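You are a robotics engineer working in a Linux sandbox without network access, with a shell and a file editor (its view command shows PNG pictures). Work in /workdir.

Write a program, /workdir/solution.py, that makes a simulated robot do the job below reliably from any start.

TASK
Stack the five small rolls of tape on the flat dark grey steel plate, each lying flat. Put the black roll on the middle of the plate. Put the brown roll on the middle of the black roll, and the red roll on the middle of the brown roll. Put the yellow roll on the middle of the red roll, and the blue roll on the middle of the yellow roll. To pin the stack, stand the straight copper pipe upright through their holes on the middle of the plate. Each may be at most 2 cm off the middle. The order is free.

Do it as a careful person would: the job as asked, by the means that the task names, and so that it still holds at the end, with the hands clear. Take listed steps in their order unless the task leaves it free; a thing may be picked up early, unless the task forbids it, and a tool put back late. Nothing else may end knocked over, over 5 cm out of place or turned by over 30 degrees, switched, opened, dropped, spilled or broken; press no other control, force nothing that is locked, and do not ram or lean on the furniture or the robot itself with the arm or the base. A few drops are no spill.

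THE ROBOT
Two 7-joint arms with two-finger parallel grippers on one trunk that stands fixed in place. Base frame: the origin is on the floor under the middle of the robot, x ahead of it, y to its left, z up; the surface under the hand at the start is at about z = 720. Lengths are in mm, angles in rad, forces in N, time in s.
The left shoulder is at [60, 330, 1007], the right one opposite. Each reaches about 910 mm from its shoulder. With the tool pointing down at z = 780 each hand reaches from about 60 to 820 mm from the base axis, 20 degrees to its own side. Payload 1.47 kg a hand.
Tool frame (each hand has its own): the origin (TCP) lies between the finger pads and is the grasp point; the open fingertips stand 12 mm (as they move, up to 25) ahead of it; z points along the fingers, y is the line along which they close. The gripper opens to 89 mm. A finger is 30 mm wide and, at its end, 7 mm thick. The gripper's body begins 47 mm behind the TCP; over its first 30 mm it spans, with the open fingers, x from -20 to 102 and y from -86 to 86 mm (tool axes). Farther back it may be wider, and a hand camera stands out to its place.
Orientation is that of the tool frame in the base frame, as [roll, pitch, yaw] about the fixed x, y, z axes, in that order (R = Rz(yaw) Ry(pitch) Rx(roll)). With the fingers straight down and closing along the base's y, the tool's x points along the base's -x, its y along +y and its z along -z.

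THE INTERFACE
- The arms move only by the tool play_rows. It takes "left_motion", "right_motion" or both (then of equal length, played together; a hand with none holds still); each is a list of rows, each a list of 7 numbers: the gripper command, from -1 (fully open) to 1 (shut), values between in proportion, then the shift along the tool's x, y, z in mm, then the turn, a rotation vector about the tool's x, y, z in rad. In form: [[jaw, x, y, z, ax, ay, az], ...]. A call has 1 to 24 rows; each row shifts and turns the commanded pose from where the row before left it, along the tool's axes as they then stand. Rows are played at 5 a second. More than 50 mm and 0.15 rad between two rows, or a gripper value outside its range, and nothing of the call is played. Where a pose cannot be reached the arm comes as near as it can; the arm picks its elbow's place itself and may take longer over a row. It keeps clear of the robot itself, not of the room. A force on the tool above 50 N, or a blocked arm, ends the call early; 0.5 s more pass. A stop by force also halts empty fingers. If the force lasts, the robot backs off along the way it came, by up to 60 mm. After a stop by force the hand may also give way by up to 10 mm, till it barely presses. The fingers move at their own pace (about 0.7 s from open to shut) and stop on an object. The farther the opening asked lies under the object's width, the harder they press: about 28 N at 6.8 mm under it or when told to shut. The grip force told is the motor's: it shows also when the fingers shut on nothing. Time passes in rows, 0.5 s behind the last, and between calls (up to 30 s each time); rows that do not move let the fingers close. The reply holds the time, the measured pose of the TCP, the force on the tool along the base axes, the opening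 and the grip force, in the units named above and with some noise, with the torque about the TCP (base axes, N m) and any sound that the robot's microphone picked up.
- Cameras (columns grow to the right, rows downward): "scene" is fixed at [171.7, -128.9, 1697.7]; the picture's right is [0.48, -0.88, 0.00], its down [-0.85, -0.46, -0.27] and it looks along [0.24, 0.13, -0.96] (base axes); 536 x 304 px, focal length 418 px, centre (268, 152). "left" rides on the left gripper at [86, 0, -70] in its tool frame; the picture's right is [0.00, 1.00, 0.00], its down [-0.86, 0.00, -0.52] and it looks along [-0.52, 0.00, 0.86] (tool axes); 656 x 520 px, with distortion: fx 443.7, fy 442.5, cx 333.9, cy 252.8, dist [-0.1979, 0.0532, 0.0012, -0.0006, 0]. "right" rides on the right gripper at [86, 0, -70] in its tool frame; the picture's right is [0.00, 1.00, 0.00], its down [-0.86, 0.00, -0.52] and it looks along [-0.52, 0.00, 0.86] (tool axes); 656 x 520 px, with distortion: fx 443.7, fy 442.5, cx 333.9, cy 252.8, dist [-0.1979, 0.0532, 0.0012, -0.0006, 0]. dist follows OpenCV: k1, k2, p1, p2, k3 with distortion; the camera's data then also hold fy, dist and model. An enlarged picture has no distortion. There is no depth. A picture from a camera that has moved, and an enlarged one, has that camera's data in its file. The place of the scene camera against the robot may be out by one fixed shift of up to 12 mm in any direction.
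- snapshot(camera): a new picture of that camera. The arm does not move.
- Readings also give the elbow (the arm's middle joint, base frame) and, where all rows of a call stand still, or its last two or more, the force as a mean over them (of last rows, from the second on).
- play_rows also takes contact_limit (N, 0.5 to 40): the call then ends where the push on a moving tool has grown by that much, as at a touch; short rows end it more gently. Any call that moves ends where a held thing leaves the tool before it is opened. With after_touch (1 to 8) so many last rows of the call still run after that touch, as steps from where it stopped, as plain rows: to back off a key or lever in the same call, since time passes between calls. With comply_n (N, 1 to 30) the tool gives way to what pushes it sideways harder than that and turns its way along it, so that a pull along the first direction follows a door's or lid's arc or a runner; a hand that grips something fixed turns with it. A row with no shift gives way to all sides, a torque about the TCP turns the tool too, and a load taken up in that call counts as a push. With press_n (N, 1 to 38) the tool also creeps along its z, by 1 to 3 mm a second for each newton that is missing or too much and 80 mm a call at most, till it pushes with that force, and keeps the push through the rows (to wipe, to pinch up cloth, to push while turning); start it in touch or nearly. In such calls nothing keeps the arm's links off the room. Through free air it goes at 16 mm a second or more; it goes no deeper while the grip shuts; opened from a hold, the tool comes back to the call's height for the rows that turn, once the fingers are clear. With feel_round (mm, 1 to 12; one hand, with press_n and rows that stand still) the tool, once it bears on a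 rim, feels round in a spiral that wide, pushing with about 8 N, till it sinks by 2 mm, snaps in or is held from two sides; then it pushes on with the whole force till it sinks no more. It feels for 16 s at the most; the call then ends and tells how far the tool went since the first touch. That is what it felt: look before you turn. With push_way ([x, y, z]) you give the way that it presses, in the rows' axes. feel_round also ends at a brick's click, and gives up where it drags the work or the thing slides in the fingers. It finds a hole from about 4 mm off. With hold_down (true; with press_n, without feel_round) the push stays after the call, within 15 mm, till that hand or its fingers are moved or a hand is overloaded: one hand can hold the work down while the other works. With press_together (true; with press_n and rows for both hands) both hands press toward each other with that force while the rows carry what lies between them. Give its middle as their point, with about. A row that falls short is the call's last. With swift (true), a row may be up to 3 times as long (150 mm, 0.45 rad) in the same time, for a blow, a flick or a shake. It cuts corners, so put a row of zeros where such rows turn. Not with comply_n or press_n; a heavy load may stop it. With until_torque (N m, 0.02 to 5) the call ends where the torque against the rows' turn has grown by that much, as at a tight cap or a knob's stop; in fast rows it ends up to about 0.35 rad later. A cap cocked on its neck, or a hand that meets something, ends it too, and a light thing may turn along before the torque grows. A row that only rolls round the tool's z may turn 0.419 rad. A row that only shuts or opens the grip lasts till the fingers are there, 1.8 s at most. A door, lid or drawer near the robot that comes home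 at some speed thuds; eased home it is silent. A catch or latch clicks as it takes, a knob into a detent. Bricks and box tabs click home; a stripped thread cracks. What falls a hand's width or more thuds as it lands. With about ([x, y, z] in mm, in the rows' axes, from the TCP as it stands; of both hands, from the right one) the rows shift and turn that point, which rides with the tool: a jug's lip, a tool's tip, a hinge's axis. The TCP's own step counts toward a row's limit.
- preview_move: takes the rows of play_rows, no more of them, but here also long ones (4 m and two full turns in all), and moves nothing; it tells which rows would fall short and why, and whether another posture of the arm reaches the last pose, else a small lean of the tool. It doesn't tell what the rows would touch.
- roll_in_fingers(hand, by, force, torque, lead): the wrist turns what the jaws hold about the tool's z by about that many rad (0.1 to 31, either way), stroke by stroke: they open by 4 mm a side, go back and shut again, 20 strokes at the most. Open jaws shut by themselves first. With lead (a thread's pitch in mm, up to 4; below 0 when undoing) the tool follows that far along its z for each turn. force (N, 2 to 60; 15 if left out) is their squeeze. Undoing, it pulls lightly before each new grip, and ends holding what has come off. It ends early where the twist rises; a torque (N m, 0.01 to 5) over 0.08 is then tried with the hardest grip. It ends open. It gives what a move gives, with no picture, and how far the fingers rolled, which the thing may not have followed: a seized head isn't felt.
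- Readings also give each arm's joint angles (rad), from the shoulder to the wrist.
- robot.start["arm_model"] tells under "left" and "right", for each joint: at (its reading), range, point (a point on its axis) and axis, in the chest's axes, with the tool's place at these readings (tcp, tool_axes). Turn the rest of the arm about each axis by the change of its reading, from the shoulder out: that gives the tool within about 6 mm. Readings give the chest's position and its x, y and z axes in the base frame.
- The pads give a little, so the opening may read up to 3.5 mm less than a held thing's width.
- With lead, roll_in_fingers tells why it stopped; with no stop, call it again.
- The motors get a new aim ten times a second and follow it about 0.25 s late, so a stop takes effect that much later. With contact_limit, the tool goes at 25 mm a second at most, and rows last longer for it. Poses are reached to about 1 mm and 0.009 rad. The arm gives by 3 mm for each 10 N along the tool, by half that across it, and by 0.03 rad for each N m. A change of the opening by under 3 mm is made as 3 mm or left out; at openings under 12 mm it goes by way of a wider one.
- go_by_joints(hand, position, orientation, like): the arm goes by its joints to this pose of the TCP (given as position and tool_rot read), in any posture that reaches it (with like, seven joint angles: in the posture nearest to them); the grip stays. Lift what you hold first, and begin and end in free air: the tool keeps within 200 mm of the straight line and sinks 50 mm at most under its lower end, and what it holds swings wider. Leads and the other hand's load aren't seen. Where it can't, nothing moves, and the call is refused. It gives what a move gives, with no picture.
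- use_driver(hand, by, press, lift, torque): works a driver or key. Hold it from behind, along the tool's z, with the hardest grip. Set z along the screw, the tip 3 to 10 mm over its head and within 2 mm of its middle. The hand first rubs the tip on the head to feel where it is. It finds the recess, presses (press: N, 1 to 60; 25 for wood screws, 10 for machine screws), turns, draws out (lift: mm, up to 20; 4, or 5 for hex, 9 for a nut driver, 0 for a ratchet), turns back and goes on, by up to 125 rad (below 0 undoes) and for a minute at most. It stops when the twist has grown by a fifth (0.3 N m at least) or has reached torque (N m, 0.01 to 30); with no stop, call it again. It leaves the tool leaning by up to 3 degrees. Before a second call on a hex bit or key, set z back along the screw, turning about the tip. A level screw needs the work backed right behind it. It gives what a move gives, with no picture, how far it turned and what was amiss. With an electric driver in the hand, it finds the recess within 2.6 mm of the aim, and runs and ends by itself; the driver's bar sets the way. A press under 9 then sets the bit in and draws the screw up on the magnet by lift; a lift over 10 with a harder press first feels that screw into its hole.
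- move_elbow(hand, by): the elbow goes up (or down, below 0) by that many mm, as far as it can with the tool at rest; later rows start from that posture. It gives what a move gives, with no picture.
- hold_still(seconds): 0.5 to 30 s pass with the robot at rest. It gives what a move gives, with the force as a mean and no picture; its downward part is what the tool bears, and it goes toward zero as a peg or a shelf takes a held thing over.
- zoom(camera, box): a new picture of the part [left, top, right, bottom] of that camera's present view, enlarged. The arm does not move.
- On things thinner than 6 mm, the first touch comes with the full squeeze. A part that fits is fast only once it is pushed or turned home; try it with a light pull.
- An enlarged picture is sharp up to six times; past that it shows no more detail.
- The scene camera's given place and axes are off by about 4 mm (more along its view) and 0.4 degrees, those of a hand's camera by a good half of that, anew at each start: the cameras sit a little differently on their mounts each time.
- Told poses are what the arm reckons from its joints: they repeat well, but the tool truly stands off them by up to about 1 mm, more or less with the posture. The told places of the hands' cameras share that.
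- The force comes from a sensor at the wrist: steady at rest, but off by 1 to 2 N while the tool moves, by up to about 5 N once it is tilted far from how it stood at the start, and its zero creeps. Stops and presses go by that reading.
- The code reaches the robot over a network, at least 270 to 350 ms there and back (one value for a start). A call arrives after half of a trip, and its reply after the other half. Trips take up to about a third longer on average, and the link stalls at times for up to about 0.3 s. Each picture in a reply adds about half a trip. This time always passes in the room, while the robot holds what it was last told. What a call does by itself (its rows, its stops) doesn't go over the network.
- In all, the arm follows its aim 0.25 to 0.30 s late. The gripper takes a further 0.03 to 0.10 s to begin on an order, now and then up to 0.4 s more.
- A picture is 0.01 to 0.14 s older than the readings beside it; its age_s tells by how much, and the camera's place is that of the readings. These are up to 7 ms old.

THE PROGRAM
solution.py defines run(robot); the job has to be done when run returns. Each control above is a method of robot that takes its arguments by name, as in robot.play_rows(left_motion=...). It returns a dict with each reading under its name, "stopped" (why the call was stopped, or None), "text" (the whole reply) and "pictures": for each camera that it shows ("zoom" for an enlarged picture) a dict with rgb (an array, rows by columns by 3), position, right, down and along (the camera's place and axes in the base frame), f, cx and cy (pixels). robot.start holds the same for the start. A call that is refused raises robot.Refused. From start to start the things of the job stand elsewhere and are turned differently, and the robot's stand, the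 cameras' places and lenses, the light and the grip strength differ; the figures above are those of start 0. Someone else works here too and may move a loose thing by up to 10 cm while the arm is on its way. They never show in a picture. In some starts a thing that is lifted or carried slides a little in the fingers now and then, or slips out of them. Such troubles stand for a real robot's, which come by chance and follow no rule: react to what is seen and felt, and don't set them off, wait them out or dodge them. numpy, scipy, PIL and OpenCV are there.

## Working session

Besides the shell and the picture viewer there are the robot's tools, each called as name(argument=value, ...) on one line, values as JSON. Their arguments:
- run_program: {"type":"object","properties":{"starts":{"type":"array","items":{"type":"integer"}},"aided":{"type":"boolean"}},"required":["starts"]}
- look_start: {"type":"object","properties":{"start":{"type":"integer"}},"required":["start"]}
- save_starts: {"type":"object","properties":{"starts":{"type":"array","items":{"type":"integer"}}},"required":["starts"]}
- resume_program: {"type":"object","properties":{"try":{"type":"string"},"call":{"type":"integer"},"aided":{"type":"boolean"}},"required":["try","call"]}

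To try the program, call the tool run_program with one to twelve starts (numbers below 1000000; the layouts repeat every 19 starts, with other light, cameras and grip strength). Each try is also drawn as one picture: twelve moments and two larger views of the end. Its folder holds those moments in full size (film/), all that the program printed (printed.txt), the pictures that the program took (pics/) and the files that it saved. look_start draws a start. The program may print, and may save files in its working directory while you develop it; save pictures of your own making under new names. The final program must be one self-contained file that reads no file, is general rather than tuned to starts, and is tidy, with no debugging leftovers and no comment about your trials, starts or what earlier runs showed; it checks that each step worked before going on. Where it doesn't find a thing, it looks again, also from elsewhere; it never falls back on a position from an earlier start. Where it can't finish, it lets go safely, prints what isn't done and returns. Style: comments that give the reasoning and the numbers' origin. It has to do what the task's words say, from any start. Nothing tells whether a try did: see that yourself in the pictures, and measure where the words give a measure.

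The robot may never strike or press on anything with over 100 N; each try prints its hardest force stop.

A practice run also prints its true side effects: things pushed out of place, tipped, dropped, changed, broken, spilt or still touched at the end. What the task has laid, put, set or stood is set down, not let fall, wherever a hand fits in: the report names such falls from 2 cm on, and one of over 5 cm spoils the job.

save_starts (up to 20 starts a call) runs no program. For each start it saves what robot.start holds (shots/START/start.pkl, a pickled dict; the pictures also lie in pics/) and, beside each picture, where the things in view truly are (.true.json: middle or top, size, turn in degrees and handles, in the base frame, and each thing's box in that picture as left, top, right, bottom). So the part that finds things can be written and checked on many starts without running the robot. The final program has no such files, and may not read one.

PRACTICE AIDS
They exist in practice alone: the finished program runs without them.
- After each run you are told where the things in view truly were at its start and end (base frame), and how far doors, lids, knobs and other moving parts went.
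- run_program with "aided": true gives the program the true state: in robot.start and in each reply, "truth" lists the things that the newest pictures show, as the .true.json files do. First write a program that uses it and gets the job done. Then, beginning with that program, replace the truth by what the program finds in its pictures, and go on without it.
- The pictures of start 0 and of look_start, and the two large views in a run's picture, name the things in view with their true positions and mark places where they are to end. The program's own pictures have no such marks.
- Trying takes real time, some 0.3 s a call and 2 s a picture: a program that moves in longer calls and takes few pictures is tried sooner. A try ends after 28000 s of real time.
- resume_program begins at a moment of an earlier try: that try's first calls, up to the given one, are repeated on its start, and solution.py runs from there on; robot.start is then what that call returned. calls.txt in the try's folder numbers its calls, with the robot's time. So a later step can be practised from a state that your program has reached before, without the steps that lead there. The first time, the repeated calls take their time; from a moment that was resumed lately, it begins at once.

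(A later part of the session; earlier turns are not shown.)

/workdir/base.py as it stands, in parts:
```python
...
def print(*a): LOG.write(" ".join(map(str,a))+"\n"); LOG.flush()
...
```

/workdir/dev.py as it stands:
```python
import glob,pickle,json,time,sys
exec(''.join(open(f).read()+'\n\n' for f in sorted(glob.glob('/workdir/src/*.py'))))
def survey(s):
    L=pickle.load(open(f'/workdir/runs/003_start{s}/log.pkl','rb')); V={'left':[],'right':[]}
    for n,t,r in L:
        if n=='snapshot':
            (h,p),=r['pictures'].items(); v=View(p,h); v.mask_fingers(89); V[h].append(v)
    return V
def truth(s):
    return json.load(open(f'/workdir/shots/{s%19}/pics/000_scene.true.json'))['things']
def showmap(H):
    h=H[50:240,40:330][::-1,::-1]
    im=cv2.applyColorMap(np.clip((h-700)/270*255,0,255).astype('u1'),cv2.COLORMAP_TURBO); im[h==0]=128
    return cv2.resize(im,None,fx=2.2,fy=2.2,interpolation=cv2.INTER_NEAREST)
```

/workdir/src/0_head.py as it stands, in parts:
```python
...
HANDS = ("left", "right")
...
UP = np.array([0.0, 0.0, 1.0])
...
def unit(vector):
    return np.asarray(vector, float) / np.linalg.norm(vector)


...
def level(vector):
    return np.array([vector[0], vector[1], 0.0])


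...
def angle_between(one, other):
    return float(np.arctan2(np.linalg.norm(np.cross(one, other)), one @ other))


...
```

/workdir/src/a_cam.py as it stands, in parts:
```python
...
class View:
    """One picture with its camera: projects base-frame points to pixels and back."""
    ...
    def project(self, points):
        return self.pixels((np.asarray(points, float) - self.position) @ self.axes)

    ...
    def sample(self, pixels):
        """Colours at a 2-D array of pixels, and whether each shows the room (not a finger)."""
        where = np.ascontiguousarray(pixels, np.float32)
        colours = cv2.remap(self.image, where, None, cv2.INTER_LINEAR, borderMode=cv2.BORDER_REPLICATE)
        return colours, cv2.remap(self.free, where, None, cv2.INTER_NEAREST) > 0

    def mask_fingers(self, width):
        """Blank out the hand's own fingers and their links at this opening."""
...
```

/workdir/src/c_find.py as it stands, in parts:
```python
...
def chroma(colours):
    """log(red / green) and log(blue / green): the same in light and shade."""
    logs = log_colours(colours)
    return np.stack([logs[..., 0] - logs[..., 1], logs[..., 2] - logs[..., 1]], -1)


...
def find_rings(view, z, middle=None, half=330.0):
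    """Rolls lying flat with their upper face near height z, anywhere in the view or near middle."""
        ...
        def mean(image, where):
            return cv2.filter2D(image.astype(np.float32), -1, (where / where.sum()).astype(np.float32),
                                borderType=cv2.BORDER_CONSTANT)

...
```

View /workdir/runs/005_start9/film.png

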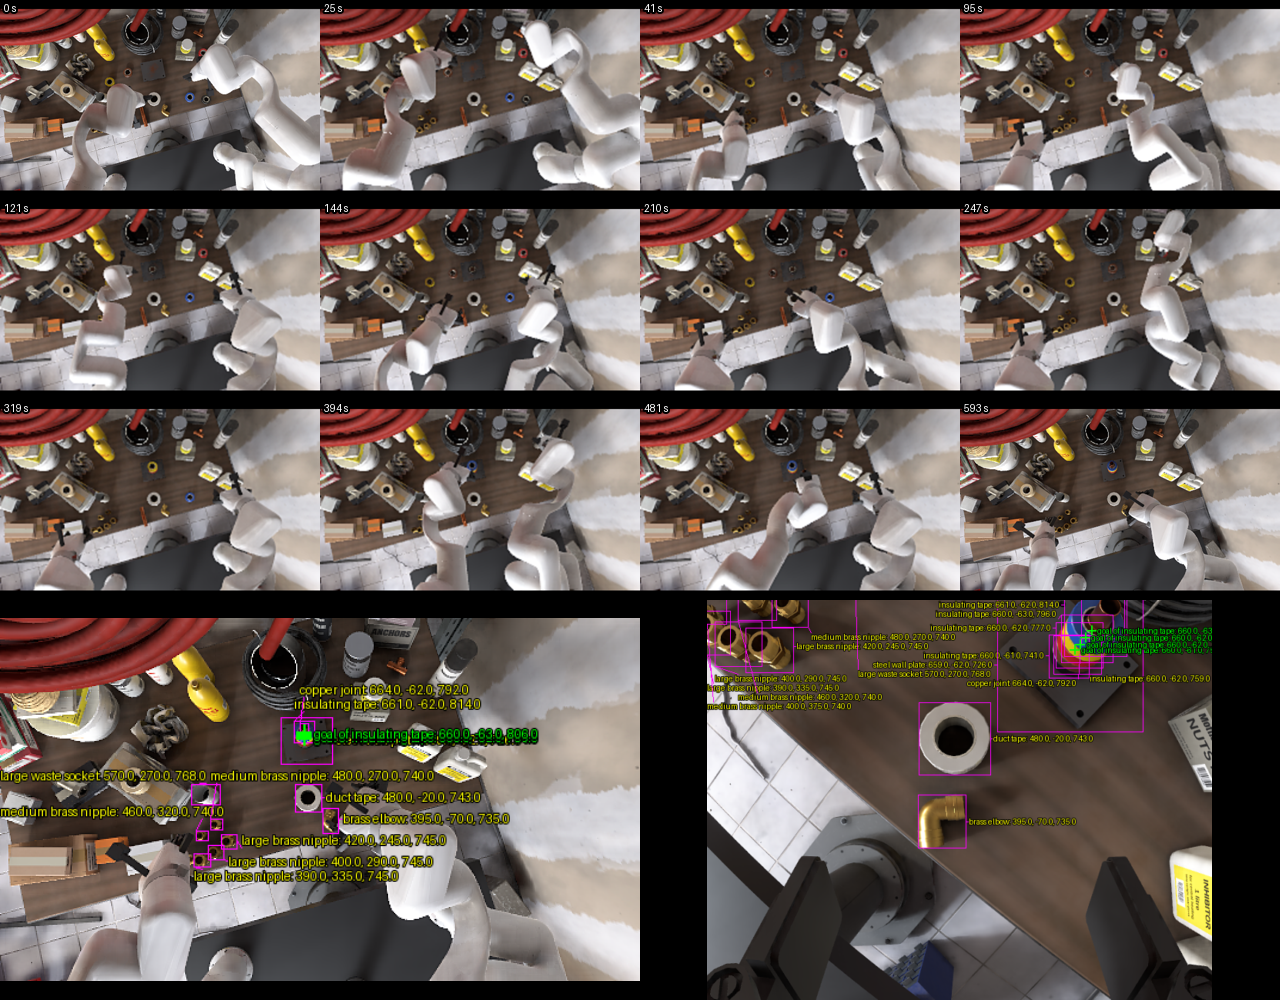

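```bash
cd /workdir && for s in 4 9 17; do echo == $s; awk '/plan_pipe/{p=1} p{print} /pipe doesn|let_go/{if(p&&/let_go/&&seen){exit}} /measure_held_pipe/{seen=1}' runs/005_start$s/dbg.txt | cut -c1-260 | grep -v "take\|travel (right, \[400"; done; ls runs/005_start4 runs/005_start4/pics | head -20; ls -la --time-style=full-iso runs/005_start*/log.pkl
```

```text
== 4
  355 plan_pipe () -> (left, [1.0, -0.0, 0.0], 0.87, az175/lean-40, 1, ([637.1, -266.7, 994.7], az85/lean77), .)
  365 travel (left, [334.2, 69.9, 849.1], az-0/lean50) -> None j [1.78, -0.24, -0.73, 2.79, -1.63, 0.88, 2.4] elbow 1301
   pic 71 call 184 left
  373 lower (left, 29.44, 5.00) -> 0.04
  385 travel (left, [549.6, -27.2, 973.7], az175/lean-40) -> None j [2.65, -0.67, -1.66, 1.99, -1.49, 1.05, -1.61] elbow 1234
  390 travel (right, [637.1, -266.7, 994.7], az85/lean77) -> None j [2.39, -0.62, -2.57, 1.65, 1.01, 1.41, -2.14] elbow 1219
   pic 72 call 194 left
  390 sight_roll (., blue) -> {centre:[656.9, -89.6, 822.0], axis:[0.0, 0.0, 1.0], radius:18.40, excess:0.40, support:0.93, colour:blue} TRUE [653.0, -87.0, 814.0] 0
   pic 73 call 197 right
  396 measure_held_pipe (., [656.9, -89.1, 822.0], 20.00) -> ([659.3, -88.7, 849.4], [-0.01, 0.01, -1.0]) ([24.4, -0.0, 62.7], [0.65, -0.0, 0.76]) (TRUE, [656.0, -89.0, 912.0], 1)
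   pic 74 call 202 right
  402 measure_held_pipe (., [656.9, -89.1, 822.0], 6.00) -> ([658.1, -89.1, 852.2], [0.01, 0.0, -1.0]) ([24.6, 0.0, 62.5], [0.64, 0.0, 0.76]) (TRUE, [654.0, -89.0, 915.0], 1)
   pic 75 call 205 right
  405 measure_held_pipe (., [656.9, -89.1, 822.0], 6.00) -> ([656.1, -89.3, 852.1], [-0.01, -0.0, -1.0]) ([24.6, -0.0, 62.8], [0.64, -0.0, 0.76]) (TRUE, [653.0, -89.0, 915.0], 1)
  414 lower (left, 114.07, 4.00) -> 0.67
   STOP call 208 stopped in row 12 (left hand): the force on the tool changed by as much as was asked; the commanded pose now lies on the row's line, as far along as t ((-0.20, -0.50, 0.50), (0.10, -0.40, -0.30))
  417 lower (left, 12.00, 1.00) -> 2.60
   pic 76 call 211 right
  426 let_go () -> None
== 9
  341 plan_pipe () -> (left, [1.0, -0.01, 0.0], 0.87, az177/lean-40, 1, ([650.4, -244.3, 994.7], az87/lean77), .)
  351 travel (left, [332.4, 69.7, 849.1], az-1/lean50) -> None j [2.96, 1.41, -1.35, 2.79, 1.47, 0.49, 0.33] elbow 1043
   pic 70 call 180 left
  357 lower (left, 30.24, 5.00) -> -0.16
  365 change_posture (left, [555.9, -7.2, 1023.6], az177/lean-40) -> False
 ! travel (left, [555.9, -7.2, 973.6], az177/lean-40) -> the left hand didn't get to [556.  -7. 974.]: None
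  368 travel (left, [332.1, 69.8, 793.7], az0/lean50) -> None j [3.0, 1.69, -1.13, 2.73, 1.74, 0.66, 0.38] elbow 951
   STOP call 190 stopped in row 17 (left hand): the force on the tool changed by as much as was asked; the commanded pose now lies on the row's line, as far along as t ((-0.60, 2.40, 0.30), (0.10, 0.10, -0.60))
  373 lower (left, 58.60, 3.00) -> 13.50
  381 let_go () -> None
   pic 71 call 198 left
   pic 72 call 199 right
   pic 73 call 201 left
   pic 74 call 202 right
   pic 75 call 204 left
   pic 76 call 205 right
   pic 77 call 207 left
   pic 78 call 208 right
   pic 79 call 210 left
   pic 80 call 211 right
   pic 81 call 213 left
   pic 82 call 214 right
   pic 83 call 216 left
   pic 84 call 217 right
   pic 85 call 219 left
   pic 86 call 220 right
   pic 87 call 222 left
   pic 88 call 223 right
   pic 89 call 225 left
   pic 90 call 226 right
   pic 91 call 228 left
   pic 92 call 229 right
   pic 93 call 231 left
   pic 94 call 232 right
  421 survey (2) -> None {blue:[661.0, -62.9, 822.0], black:[659.9, -61.3, 750.0], brown:[659.5, -62.2, 768.0], red:[659.2, -62.1, 786.0], yellow:[658.7, -62.5, 804.0]} {centre:[659.1, -62.4, 732.0], turn:1.50, score:3.95} {centre:[394.8, 72.7, 731.0], axis:[1
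  421 plan_pipe () -> (left, [1.0, -0.0, 0.0], 0.87, az177/lean-40, -1, ([651.0, -244.1, 994.7], az87/lean77), .)
  458 travel (left, [333.5, 73.0, 849.1], az-0/lean50) -> None j [1.64, -0.22, -0.59, 2.79, -1.61, 0.84, 2.39] elbow 1302
   pic 95 call 235 left
  465 lower (left, 30.34, 5.00) -> -0.36
  478 change_posture (left, [550.7, -106.1, 1023.7], az177/lean-40) -> True
  482 travel (left, [550.7, -106.1, 973.7], az177/lean-40) -> None j [0.86, 0.34, -0.04, 1.79, -0.82, 0.64, -1.79] elbow 1266
  486 travel (right, [651.0, -244.1, 994.7], az87/lean77) -> None j [2.45, -0.67, -2.56, 1.59, 1.0, 1.39, -2.11] elbow 1210
   pic 96 call 246 left
  486 sight_roll (., blue) -> {centre:[661.7, -63.9, 822.0], axis:[0.0, 0.0, 1.0], radius:18.32, excess:0.31, support:0.99, colour:blue} TRUE [661.0, -62.0, 814.0] 0
   pic 97 call 249 right
  491 measure_held_pipe (., [661.9, -63.5, 822.0], 20.00) -> ([664.7, -63.5, 851.5], [-0.0, 0.0, -1.0]) ([24.5, 0.0, 60.4], [0.65, -0.0, 0.76]) (TRUE, [664.0, -62.0, 912.0], 0)
   pic 98 call 254 right
  496 measure_held_pipe (., [661.9, -63.5, 822.0], 6.00) -> ([662.0, -63.4, 851.8], [0.0, 0.0, -1.0]) ([24.6, -0.0, 60.5], [0.65, 0.0, 0.76]) (TRUE, [661.0, -62.0, 912.0], 1)
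  505 lower (left, 113.77, 4.00) -> 0.47
   STOP call 257 stopped in row 12 (left hand): the force on the tool changed by as much as was asked; the commanded pose now lies on the row's line, as far along as t ((0.00, 1.90, -0.80), (0.00, 0.60, -1.00))
  508 lower (left, 12.00, 1.00) -> 5.30
   pic 99 call 260 right
  516 let_go () -> None
== 17
  306 plan_pipe () -> (left, [1.0, -0.01, 0.0], 0.87, az180/lean-40, 1, ([698.3, -222.4, 994.7], az90/lean77), .)
  317 travel (left, [383.2, 69.5, 849.1], az-0/lean50) -> None j [1.32, -0.09, -0.42, 2.68, -1.72, 0.68, 2.41] elbow 1303
   pic 51 call 164 left
  326 lower (left, 27.74, 5.00) -> 0.14
  339 travel (left, [590.7, 9.5, 973.2], az180/lean-40) -> None j [-0.54, 0.76, 1.48, 1.94, -1.56, 1.11, -1.6] elbow 1217
  344 travel (right, [698.3, -222.4, 994.7], az90/lean77) -> None j [-0.21, 0.79, -0.01, 1.26, 1.28, 1.65, -2.09] elbow 1176
   pic 52 call 175 left
  344 sight_roll (., blue) -> {centre:[703.2, -41.0, 822.0], axis:[0.0, 0.0, 1.0], radius:18.26, excess:0.25, support:0.92, colour:blue} TRUE [699.0, -41.0, 814.0] 0
   pic 53 call 180 right
  351 measure_held_pipe (., [703.7, -40.7, 822.0], 20.00) -> ([707.5, -41.0, 851.9], [-0.01, -0.0, -1.0]) ([22.5, -0.0, 61.3], [0.66, -0.0, 0.76]) (TRUE, [703.0, -40.0, 912.0], 0)
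   pic 54 call 185 right
  358 measure_held_pipe (., [703.7, -40.7, 822.0], 6.00) -> ([703.8, -40.4, 852.2], [0.0, 0.0, -1.0]) ([22.4, -0.0, 61.6], [0.66, 0.0, 0.76]) (TRUE, [699.0, -40.0, 912.0], 1)
  366 lower (left, 114.15, 4.00) -> -1.35
   STOP call 188 stopped in row 9 (left hand): the force on the tool changed by as much as was asked; the commanded pose now lies on the row's line, as far along as th ((0.40, 0.20, 0.80), (0.70, 0.10, 0.20))
  369 lower (left, 12.00, 1.00) -> 7.20
   pic 55 call 191 right
  378 let_go () -> None
runs/005_start4:
calls.txt
dbg.txt
film
film.png
log.pkl
pics
printed.txt
solution.py

runs/005_start4/pics:
000_left.json
000_left.png
000_right.json
000_right.png
000_scene.json
000_scene.png
005_left.json
005_left.png
006_right.json
-rw-r--r-- 1 agent agent 216276124 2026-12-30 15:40:49.894634982 +0000 runs/005_start17/log.pkl
-rw-r--r-- 1 agent agent 208964383 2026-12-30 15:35:32.054619787 +0000 runs/005_start4/log.pkl
-rw-r--r-- 1 agent agent 129658866 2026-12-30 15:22:29.054582354 +0000 runs/005_start9/log.pkl
```

```bash
cd /workdir && python3 - <<'EOF'
import cv2,numpy as np
r='runs/005_start4/pics/'
ims=[cv2.imread(r+n) for n in ('194_left.png','197_right.png','211_right.png')]+[cv2.imread('runs/005_start17/pics/191_right.png')]
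cv2.imwrite('pics/pin4.png',np.vstack([np.hstack(ims[:2]),np.hstack(ims[2:])]))
EOF
grep -n "^18[0-9]\|^ *18[0-9]" runs/005_start9/calls.txt | cut -c1-250; df -h /workdir | tail -1
```

```text
180:180 351.1 s snapshot
181:181 353.4 s play_rows
182:182 354.7 s play_rows
183:183 357.0 s play_rows
184:184 358.3 s play_rows
185:185 359.5 s play_rows
186:186 363.0 s play_rows
187:187 364.1 s play_rows
188:188 365.2 s play_rows
189:189 368.4 s play_rows
/dev/vda        252G  2.5G   79G   4% /[ WARN:0@0.010] global loadsave.cpp:275 findDecoder imread_('runs/005_start4/pics/194_left.png'): can't open/read file: check file path/integrity
[ WARN:0@0.010] global loadsave.cpp:275 findDecoder imread_('runs/005_start4/pics/197_right.png'): can't open/read file: check file path/integrity
[ WARN:0@0.010] global loadsave.cpp:275 findDecoder imread_('runs/005_start4/pics/211_right.png'): can't open/read file: check file path/integrity
Traceback (most recent call last):
  File "<stdin>", line 4, in <module>
ValueError: all the input arrays must have same number of dimensions, but the array at index 0 has 1 dimension(s) and the array at index 1 has 3 dimension(s)
```

View /workdir/pics/pin4.png

```text
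The path /workdir/pics/pin4.png does not exist. Please provide a valid path.
```

```bash
cd /workdir && cat >> dev.py <<'EOF'
def runlog(name):
    "start, calls (1-based: calls[n] is call n)"
    start,data=pickle.load(open(f'/workdir/runs/{name}/log.pkl','rb')); return start,[None]+data
def picture(calls,n):
    (h,p),=calls[n][2]['pictures'].items(); return p,h
def reading(calls,n):
    while 'left_position' not in calls[n][2]: n-=1
    return calls[n][2]
def grid(ims,name,cols=2,scale=1):
    ims=[cv2.resize(np.ascontiguousarray(i[:,:,:3]),None,fx=scale,fy=scale,interpolation=cv2.INTER_AREA) for i in ims]
    while len(ims)%cols: ims.append(ims[0]*0)
    cv2.imwrite('/workdir/pics/'+name+'.png',np.vstack([np.hstack(ims[k:k+cols]) for k in range(0,len(ims),cols)])[:,:,::-1])
EOF
python3 - <<'EOF'
exec(open('dev.py').read())
s,c=runlog('005_start4'); s2,c2=runlog('005_start17')
grid([picture(c,n)[0]['rgb'] for n in (194,197,211)]+[picture(c2,191)[0]['rgb']],'pin4')
s,c=runlog('005_start9')
for n in range(176,190):
    r=c[n][2]
    if 'left_position' in r: print(n,c[n][0],r['left_position'],r['left_joint angles'],r['left_elbow'],r['text'][:0])
print(c[187][2]['text'][:900])
EOF
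```

```text
176 play_rows [398.7, 329.7, 1038.9] [2.532, 1.051, -2.67, 2.719, 0.672, 0.951, -0.518] [-115.8, 178.0, 1192.8] 
178 play_rows [398.7, 329.7, 1038.9] [2.532, 1.051, -2.67, 2.719, 0.674, 0.951, -0.518] [-115.8, 178.0, 1192.8] 
179 play_rows [331.1, 68.5, 849.2] [2.958, 1.41, -1.346, 2.791, 1.47, 0.492, 0.33] [-216.9, 226.9, 1043.0] 
181 play_rows [330.5, 69.0, 779.5] [2.869, 1.468, -1.086, 2.698, 1.716, 0.422, 0.326] [-211.0, 205.9, 1012.8] 
182 play_rows [332.5, 69.8, 779.3] [2.864, 1.471, -1.084, 2.697, 1.726, 0.422, 0.314] [-209.9, 205.1, 1011.9] 
183 play_rows [333.3, 69.5, 748.9] [2.822, 1.511, -0.99, 2.641, 1.826, 0.394, 0.302] [-206.1, 196.0, 995.0] 
184 play_rows [332.0, 69.8, 748.6] [2.829, 1.511, -0.981, 2.642, 1.826, 0.384, 0.314] [-207.0, 198.1, 995.0] 
185 play_rows [332.1, 69.8, 748.7] [2.829, 1.511, -0.981, 2.641, 1.826, 0.384, 0.314] [-205.9, 197.9, 995.2] 
186 play_rows [366.7, 58.3, 851.4] [2.651, 2.047, -1.587, 2.805, 2.08, 1.494, -0.55] [-145.0, 161.0, 873.1] 
187 play_rows [366.4, 59.6, 852.5] [2.639, 2.046, -1.602, 2.803, 2.065, 1.508, -0.565] [-144.1, 158.1, 873.8] 
188 play_rows [366.3, 59.5, 852.4] [2.639, 2.046, -1.602, 2.801, 2.065, 1.508, -0.565] [-144.1, 158.1, 873.8] 
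189 play_rows [332.6, 70.5, 793.6] [2.997, 1.686, -1.129, 2.733, 1.738, 0.658, 0.375] [-219.0, 241.9, 951.0] 
t: 364.1
left_position: [366.4, 59.6, 852.5]
left_tool_rot: [-3.14, -0.621, -0.515]
left_contact_force: [-0.1, 1.2, -1.2]
left_wrist_torque: [-0.13, 0.01, -0.08]
left_gripper_width: 22.1
left_grip_force: 28.1
left_joint angles: [2.639, 2.046, -1.602, 2.803, 2.065, 1.508, -0.565]
left_elbow: [-144.1, 158.1, 873.8]
left hand out of reach, approached as far as the arm can: row 1 (row 1: the arm would meet the robot's body; short by 9.0 mm and 0.105 rad)
right_position: [399.9, -329.8, 1039.0]
right_tool_rot: [-3.136, -0.541, -0.005]
right_contact_force: [0.0, 0.2, -0.4]
right_wrist_torque: [-0.02, -0.03, 0.0]
right_gripper_width: 74.8
right_grip_force: 0.1
right_joint angles: [2.32, 1.148, -2.555, 2.693, 0.855, 1.089, -0.661]
right_elbow: [-88.0, -127.8, 1167.1]
left joints allow a turn about the tool's z of: [2.443, 0.0]
chest position: [0.1, -0.1, 1007.0]
chest axes: [[1.0, 0.0, 0.0], [0.
```

View /workdir/pics/pin4.png

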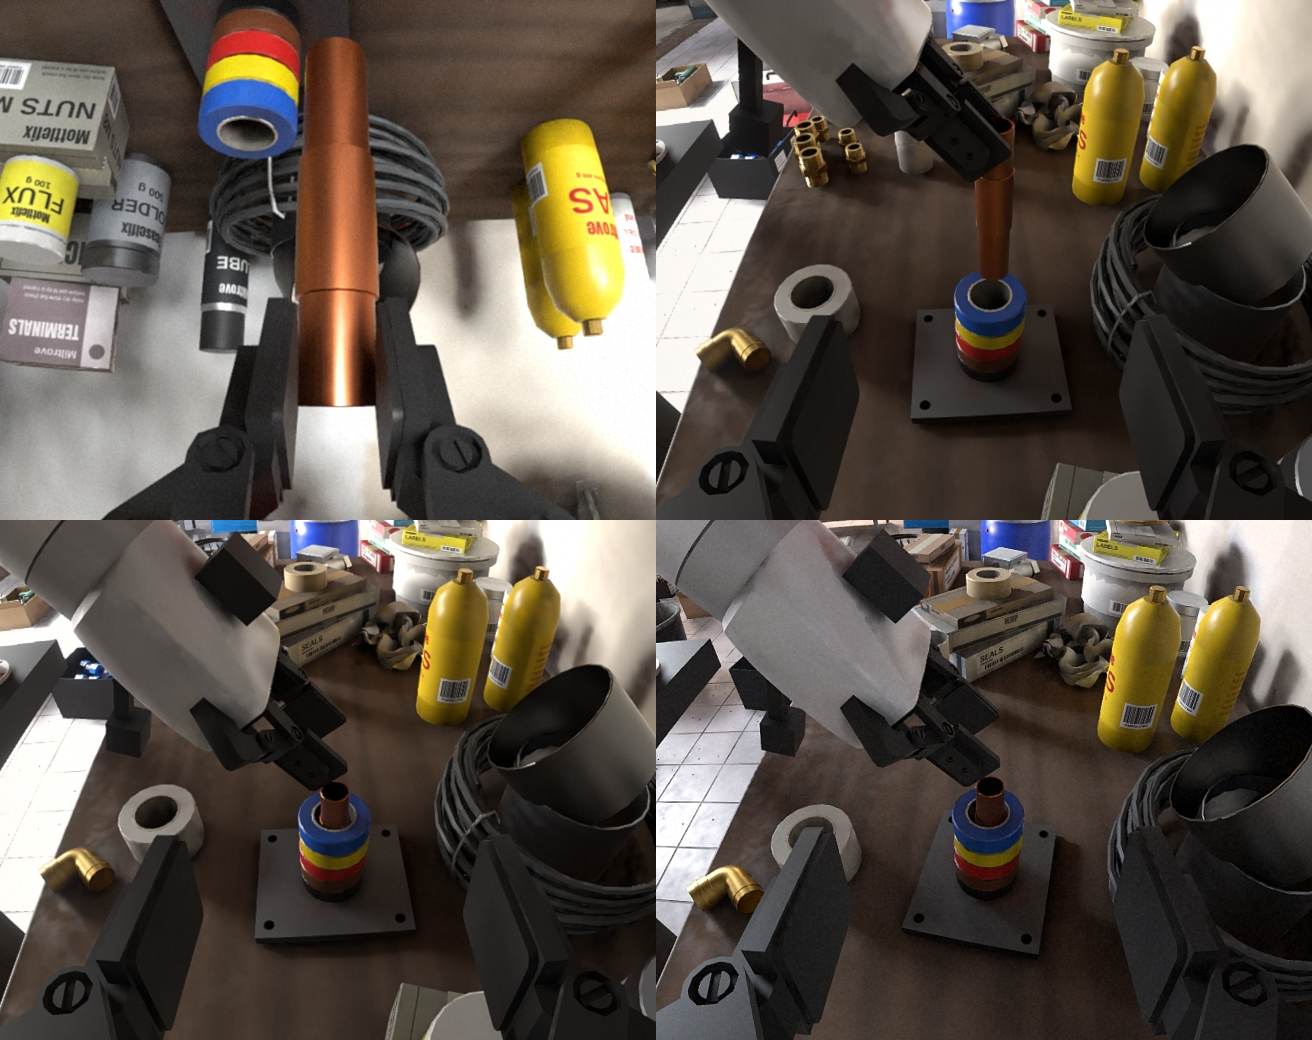

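```bash
cd /workdir && cat > t_out.py <<'EOF'
exec(open('dev.py').read())
def score(view, top):
    front = unit(level(view.position - top)); side=np.cross(UP,front)
    best=[]
    for off in (-4,0,4):
        pts = np.array([top + z*UP + 10*front + (off+s)*side for z in np.arange(6,25,3.) for s in (-5,-2.5,0,2.5,5)])
        col,val=view.sample(view.project(pts)[None]); ch=chroma(col[0])
        if not val.all(): return None
        best.append((np.mean((ch[:,0]>0.25)&(ch[:,1]<-0.05)),*np.median(ch,0)))
    return max(best)
for name,top,rel in (('005_start4',[653,-87,823],211),('005_start9',[661,-62,823],260),('005_start17',[699,-41,823],191)):
    s,c=runlog(name); top=np.array(top,float)
    pics=[n for n in range(1,len(c)) if c[n][0]=='snapshot']
    k=pics.index(rel)
    for lab,ns in (('after',pics[k:k+25]),('before',pics[k-30:k-5] if name.endswith('9') else [])):
        out=[]
        for n in ns:
            v=View(*picture(c,n)); v.mask_fingers(89); r=score(v,top)
            if r: out.append('%d°:%.1f(%.2f,%.2f)'%(np.degrees(angle_between(unit(v.position-top),UP)),*r))
        print(name,lab,' '.join(out))
s,c=runlog('005_start9')
for n in range(238,246):
    r=c[n][2]
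    if 'left_position' in r: print(n,c[n][0],r['t'],r['left_position'],r['left_joint angles'],[l for l in r['text'].split('\n') if 'reach' in l])
import os
for d in sorted(glob.glob('runs/00[12]*/log.pkl'))[:2]:
    for n,t,r in pickle.load(open(d,'rb')):
        if n=='preview_move': print({k:v for k,v in r.items() if k!='text'})
EOF
python3 t_out.py | cut -c1-600; grep -h "survey (" runs/005_start17/dbg.txt runs/005_start4/dbg.txt | cut -c1-330
```

```text
005_start4 after 40°:1.0(0.58,-0.27) 11°:1.0(0.46,-0.32) 2°:1.0(0.50,-0.31) 9°:1.0(0.47,-0.26) 19°:0.7(0.42,-0.10) 17°:0.4(0.41,-0.03) 10°:0.7(0.39,-0.10)
005_start4 before 
005_start9 after 40°:1.0(0.66,-0.28) 16°:1.0(0.50,-0.26) 8°:1.0(0.43,-0.25) 17°:1.0(0.46,-0.14) 12°:1.0(0.46,-0.22) 14°:1.0(0.47,-0.18) 5°:1.0(1.06,-0.31) 32°:1.0(0.60,-0.30) 35°:1.0(0.62,-0.36)
005_start9 before 18°:0.3(0.29,-0.01) 8°:0.7(0.35,-0.25) 4°:1.0(0.45,-0.31) 4°:1.0(0.47,-0.27) 23°:0.1(0.19,-0.08) 21°:0.2(0.20,-0.11) 15°:0.3(0.23,-0.07)
005_start17 after 40°:1.0(0.63,-0.29) 23°:0.9(0.45,-0.15) 15°:0.9(0.37,-0.12) 23°:1.0(0.41,-0.12) 5°:0.9(0.30,-0.19) 8°:0.4(0.38,-0.03) 4°:1.0(0.70,-0.21) 32°:1.0(0.54,-0.29) 36°:1.0(0.55,-0.31)
005_start17 before 
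238 play_rows 464.6 [332.1, 72.4, 748.7] [1.66, 0.283, -0.578, 2.674, -1.855, 0.648, 2.918] []
239 play_rows 466.1 [332.0, 72.4, 748.8] [1.658, 0.281, -0.579, 2.674, -1.857, 0.644, 2.916] []
240 play_rows 472.1 [487.0, -54.7, 912.2] [3.058, -0.911, -1.796, 1.573, -1.068, 1.538, -0.874] []
241 play_rows 473.4 [492.1, -58.0, 917.4] [3.058, -1.107, -1.597, 1.534, -1.302, 1.733, -0.89] ['left hand out of reach, approached as far as the arm can: row 1 (row 1: joint 1 at its end (1 is at the shoulder); short by 3.0 mm and 0.035 rad)']
242 play_rows 474.5 [494.1, -56.9, 930.2] [3.06, -1.052, -1.623, 1.522, -1.255, 1.714, -0.904] ['left hand out of reach, approached as far as the arm can: row 1 (row 1: joint 1 at its end (1 is at the shoulder); short by 23.0 mm and 0.0 rad)']
243 go_by_joints 478.4 [550.6, -106.3, 1023.7] [0.855, 0.286, -0.019, 1.726, -0.723, 0.733, -1.904] []
244 play_rows 481.5 [551.1, -106.2, 973.3] [0.862, 0.337, -0.042, 1.792, -0.819, 0.635, -1.787] []
245 play_rows 486.4 [551.1, -106.4, 973.7] [0.862, 0.337, -0.042, 1.791, -0.817, 0.635, -1.787] []
{'stopped': None, 'left hand would fall short': 'row 3 (row 3: the arm is stretched; short by 261.0 mm and 0.0 rad; no clear posture reaches the last pose from here)', 'truth': [{'name': 'insulating tape', 'centre': [345.0, -350.0, 729.0], 'size': [58.0, 58.0, 18.0], 'yaw': -143.0, 'tilt': 0, 'foot_top_z': [720.0, 738.0]}, {'name': 'steel wall plate', 'centre': [598.0, -90.0, 726.0], 'size': [140.0, 120.0, 12.0], 'yaw': -74.0, 'tilt': 0, 'foot_top_z': [720.0, 732.0]}, {'name': 'insulating tape', 'centre': [553.0, 167.0, 729.0], 'size': [58.0, 58.0, 18.0], 'yaw': -8.0, 'tilt': 0, 'foot_top_z': 
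   49 survey (0) -> None {black:[466.0, -308.7, 738.0], brown:[751.2, 151.3, 738.0], red:[586.4, -224.3, 738.0], yellow:[518.3, 141.1, 738.0], blue:[454.7, -161.3, 738.0]} {centre:[695.6, -40.8, 732.0], turn:1.36, score:3.95} {centre:[444.5, 69.1, 731.0], axis:[1.0, -0.01, 0.0]} 0 {left:[3.7, 0.8, 1.9, -0.0, -0.1, -0.2, 1.3, 0.3
  424 survey (1) -> None {black:[515.0, 435.2, 746.9], blue:[698.7, -41.3, 822.0]} {centre:[695.7, -40.8, 732.0], turn:1.36, score:3.95} None 0 {left:[3.9, 1.5, 5.0, 0.1, -0.1, -0.2, 0.5, 0.4], right:[2.82, 1.41, 2.76, -0.25, -0.1, 0.26, 0.4, 0.07]}
  533 survey (2) -> None {yellow:[698.9, -41.6, 804.0], blue:[672.8, -172.8, 738.0]} {centre:[696.0, -41.0, 732.0], turn:1.36, score:3.93} None 0 {left:[3.8, 1.7, 5.0, 0.1, -0.1, -0.3, 0.5, 0.3], right:[2.5, 1.7, 3.2, -0.2, -0.0, 0.3, 0.2, 0.1]}
  611 survey (3) -> None {yellow:[698.7, -41.5, 804.0], blue:[672.4, -172.6, 738.0]} {centre:[695.8, -41.0, 732.0], turn:1.36, score:3.93} None 0 {left:[3.8, 1.8, 5.0, 0.1, -0.1, -0.2, 0.5, 0.3], right:[2.5, 1.8, 3.3, -0.2, -0.1, 0.3, 0.1, 0.1]}
  688 survey (4) -> None {black:[514.9, 435.5, 746.0], yellow:[698.8, -41.0, 804.0], blue:[672.5, -172.3, 738.0]} {centre:[696.0, -40.8, 732.0], turn:1.36, score:3.94} None 0 {left:[3.7, 1.9, 5.0, 0.1, -0.1, -0.2, 0.5, 0.3], right:[2.5, 1.8, 3.3, -0.2, -0.1, 0.3, 0.1, 0.1]}
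  804 survey (5) -> None {red:[697.9, -41.5, 786.0], yellow:[733.5, 87.1, 738.0], blue:[672.6, -172.6, 738.0]} {centre:[695.5, -40.9, 732.0], turn:1.36, score:3.94} None 0 {left:[3.8, 2.0, 5.0, 0.1, -0.1, -0.2, 0.5, 0.3], right:[2.4, 1.8, 3.4, -0.2, -0.1, 0.3, 0.1, 0.1]}
  882 survey (6) -> None {red:[698.2, -41.2, 786.0], yellow:[734.1, 87.9, 738.0], blue:[672.6, -172.4, 738.0]} {centre:[696.3, -40.5, 732.0], turn:1.36, score:3.94} None 0 {left:[4.1, 2.2, 5.1, 0.1, -0.1, -0.2, 0.5, 0.3], right:[2.4, 1.9, 3.4, -0.2, -0.1, 0.3, 0.1, 0.1]}
   47 survey (0) -> None {black:[400.5, -321.3, 738.0], brown:[679.3, 187.8, 738.0], red:[514.4, -267.3, 738.0], yellow:[525.3, 98.1, 738.0], blue:[382.5, -195.4, 738.0]} {centre:[651.3, -85.6, 732.0], turn:3.11, score:3.93} {centre:[395.3, 69.5, 731.0], axis:[1.0, -0.01, 0.0]} 0 {left:[-1.63, -0.09, 1.33, -0.12, 0.06, -0.22, 0.
  187 survey (1) -> None {black:[652.0, -86.0, 750.0], brown:[656.5, 106.4, 738.0], red:[514.2, -267.2, 738.0], yellow:[525.6, 98.3, 738.0], blue:[382.5, -195.4, 738.0]} {centre:[651.6, -85.7, 732.0], turn:3.11, score:3.93} {centre:[395.5, 69.7, 731.0], axis:[1.0, -0.0, 0.0]} 1 {left:[-1.95, -0.35, 1.94, -0.15, 0.12, -0.19, 0.67
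  480 survey (2) -> None {blue:[653.9, -86.4, 822.0], black:[652.1, -85.7, 750.0], brown:[651.8, -85.0, 768.0], red:[651.8, -85.2, 786.0], yellow:[652.6, -85.4, 804.0]} {centre:[651.7, -85.5, 732.0], turn:3.11, score:3.93} None 5 {left:[-1.9, 0.1, 3.1, -0.1, 0.1, -0.2, 0.4, 0.3], right:[0.55, -0.48, 1.71, -0.14, -0.16, 0.01, 0.3
  557 survey (3) -> None {blue:[654.0, -86.3, 822.0], black:[652.1, -85.6, 750.0], brown:[651.7, -84.8, 768.0], red:[651.8, -85.1, 786.0], yellow:[652.5, -85.3, 804.0]} {centre:[651.6, -85.4, 732.0], turn:3.11, score:3.94} None 5 {left:[-1.9, 0.1, 3.1, -0.1, 0.1, -0.2, 0.4, 0.3], right:[0.55, -0.48, 1.71, -0.14, -0.16, 0.01, 0.3
  636 survey (4) -> None {blue:[654.0, -86.3, 822.0], black:[652.7, -85.6, 750.0], brown:[652.3, -84.9, 768.0], red:[652.4, -85.1, 786.0], yellow:[653.1, -85.4, 804.0]} {centre:[652.2, -85.4, 732.0], turn:3.11, score:3.93} None 5 {left:[-1.9, 0.1, 3.1, -0.1, 0.1, -0.2, 0.4, 0.3], right:[0.55, -0.48, 1.71, -0.14, -0.16, 0.01, 0.3
  715 survey (5) -> None {blue:[654.0, -86.5, 822.0], black:[652.0, -85.9, 750.0], brown:[651.7, -85.1, 768.0], red:[651.7, -85.4, 786.0], yellow:[652.5, -85.6, 804.0]} {centre:[651.6, -85.7, 732.0], turn:3.11, score:3.94} None 5 {left:[-1.9, 0.1, 3.1, -0.1, 0.1, -0.2, 0.4, 0.3], right:[0.55, -0.48, 1.71, -0.14, -0.16, 0.01, 0.3
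  795 survey (6) -> None {black:[857.2, 366.3, 765.4], blue:[653.9, -86.4, 822.0]} {centre:[651.6, -85.7, 732.0], turn:3.11, score:3.94} None 0 {left:[-1.9, 0.1, 3.1, -0.1, 0.1, -0.2, 0.4, 0.3], right:[0.55, -0.48, 1.71, -0.14, -0.16, 0.01, 0.35, 0.15]}
```

```bash
cd /workdir && cat > t_fp.py <<'EOF'
exec(open('dev.py').read())
ims=[]
for name,surveys in (('005_start17',(1,4)),('005_start4',(6,))):
    s,c=runlog(name)
    pics=[n for n in range(1,len(c)) if c[n][0]=='snapshot']
    # surveys: runs of 24 alternating pictures
    starts=[k for k in range(len(pics)-23) if all(picture(c,pics[k+j])[1]==HANDS[j%2] for j in range(24)) and abs(picture(c,pics[k])[0]['position'][2]-1130)<6 and abs(picture(c,pics[k+23])[0]['position'][2]-1130)<6]
    starts=[k for i,k in enumerate(starts) if i==0 or k-starts[i-1]>=24 or False]
    print(name,starts)
    seen=0
    for k in range(0,len(pics)):
        p,h=picture(c,pics[k])
        if h!='left' or abs(p['position'][2]-1130)>6 or p['position'][1]<200 or k<30: continue
        v=View(p,h); v.mask_fingers(89)
        for z in (742,777,812):
            for r in find_rings(v,z):
                if r['colour']=='black':
                    u=v.project(r['centre']).astype(int); print(pics[k],z,r['centre'].round(),'sup %.2f exc %.2f'%(r['support'],r['excess']))
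                    if len(ims)<12: ims.append(cv2.resize(cv2.getRectSubPix(v.rgb,(100,100),(float(u[0]),float(u[1]))),None,fx=2,fy=2))
                    seen+=1
        if seen>6: break
grid(ims,'fp',6)
EOF
python3 t_fp.py
```

```text
005_start17 [0, 55, 83, 159]
216 742 [867. 305. 742.] sup 0.46 exc 1.08
216 742 [920. 372. 742.] sup 0.47 exc 1.47
216 777 [903. 365. 777.] sup 0.40 exc 1.75
216 812 [881. 361. 812.] sup 0.49 exc 1.40
219 742 [912. 374. 742.] sup 0.50 exc 0.92
219 742 [874. 364. 742.] sup 0.43 exc -1.45
219 777 [884. 349. 777.] sup 0.47 exc 1.33
219 777 [995. 324. 777.] sup 0.54 exc 1.43
219 812 [870. 347. 812.] sup 0.46 exc 1.38
219 812 [790. 383. 812.] sup 0.40 exc 1.47
219 812 [972. 324. 812.] sup 0.49 exc 1.44
219 812 [646. 287. 812.] sup 0.47 exc 1.45
005_start4 [0, 30, 76]
96 742 [826. 363. 742.] sup 0.47 exc -1.44
96 777 [762. 381. 777.] sup 0.50 exc 1.22
96 777 [855. 363. 777.] sup 0.47 exc 1.45
96 812 [598. 282. 812.] sup 0.40 exc 1.32
99 742 [829. 366. 742.] sup 0.42 exc -1.42
99 777 [838. 347. 777.] sup 0.43 exc 1.41
99 812 [934. 323. 812.] sup 0.43 exc 1.46
99 812 [762. 359. 812.] sup 0.40 exc 1.20
99 812 [925. 400. 812.] sup 0.46 exc 1.26
99 812 [737. 636. 812.] sup 0.43 exc 1.44
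```

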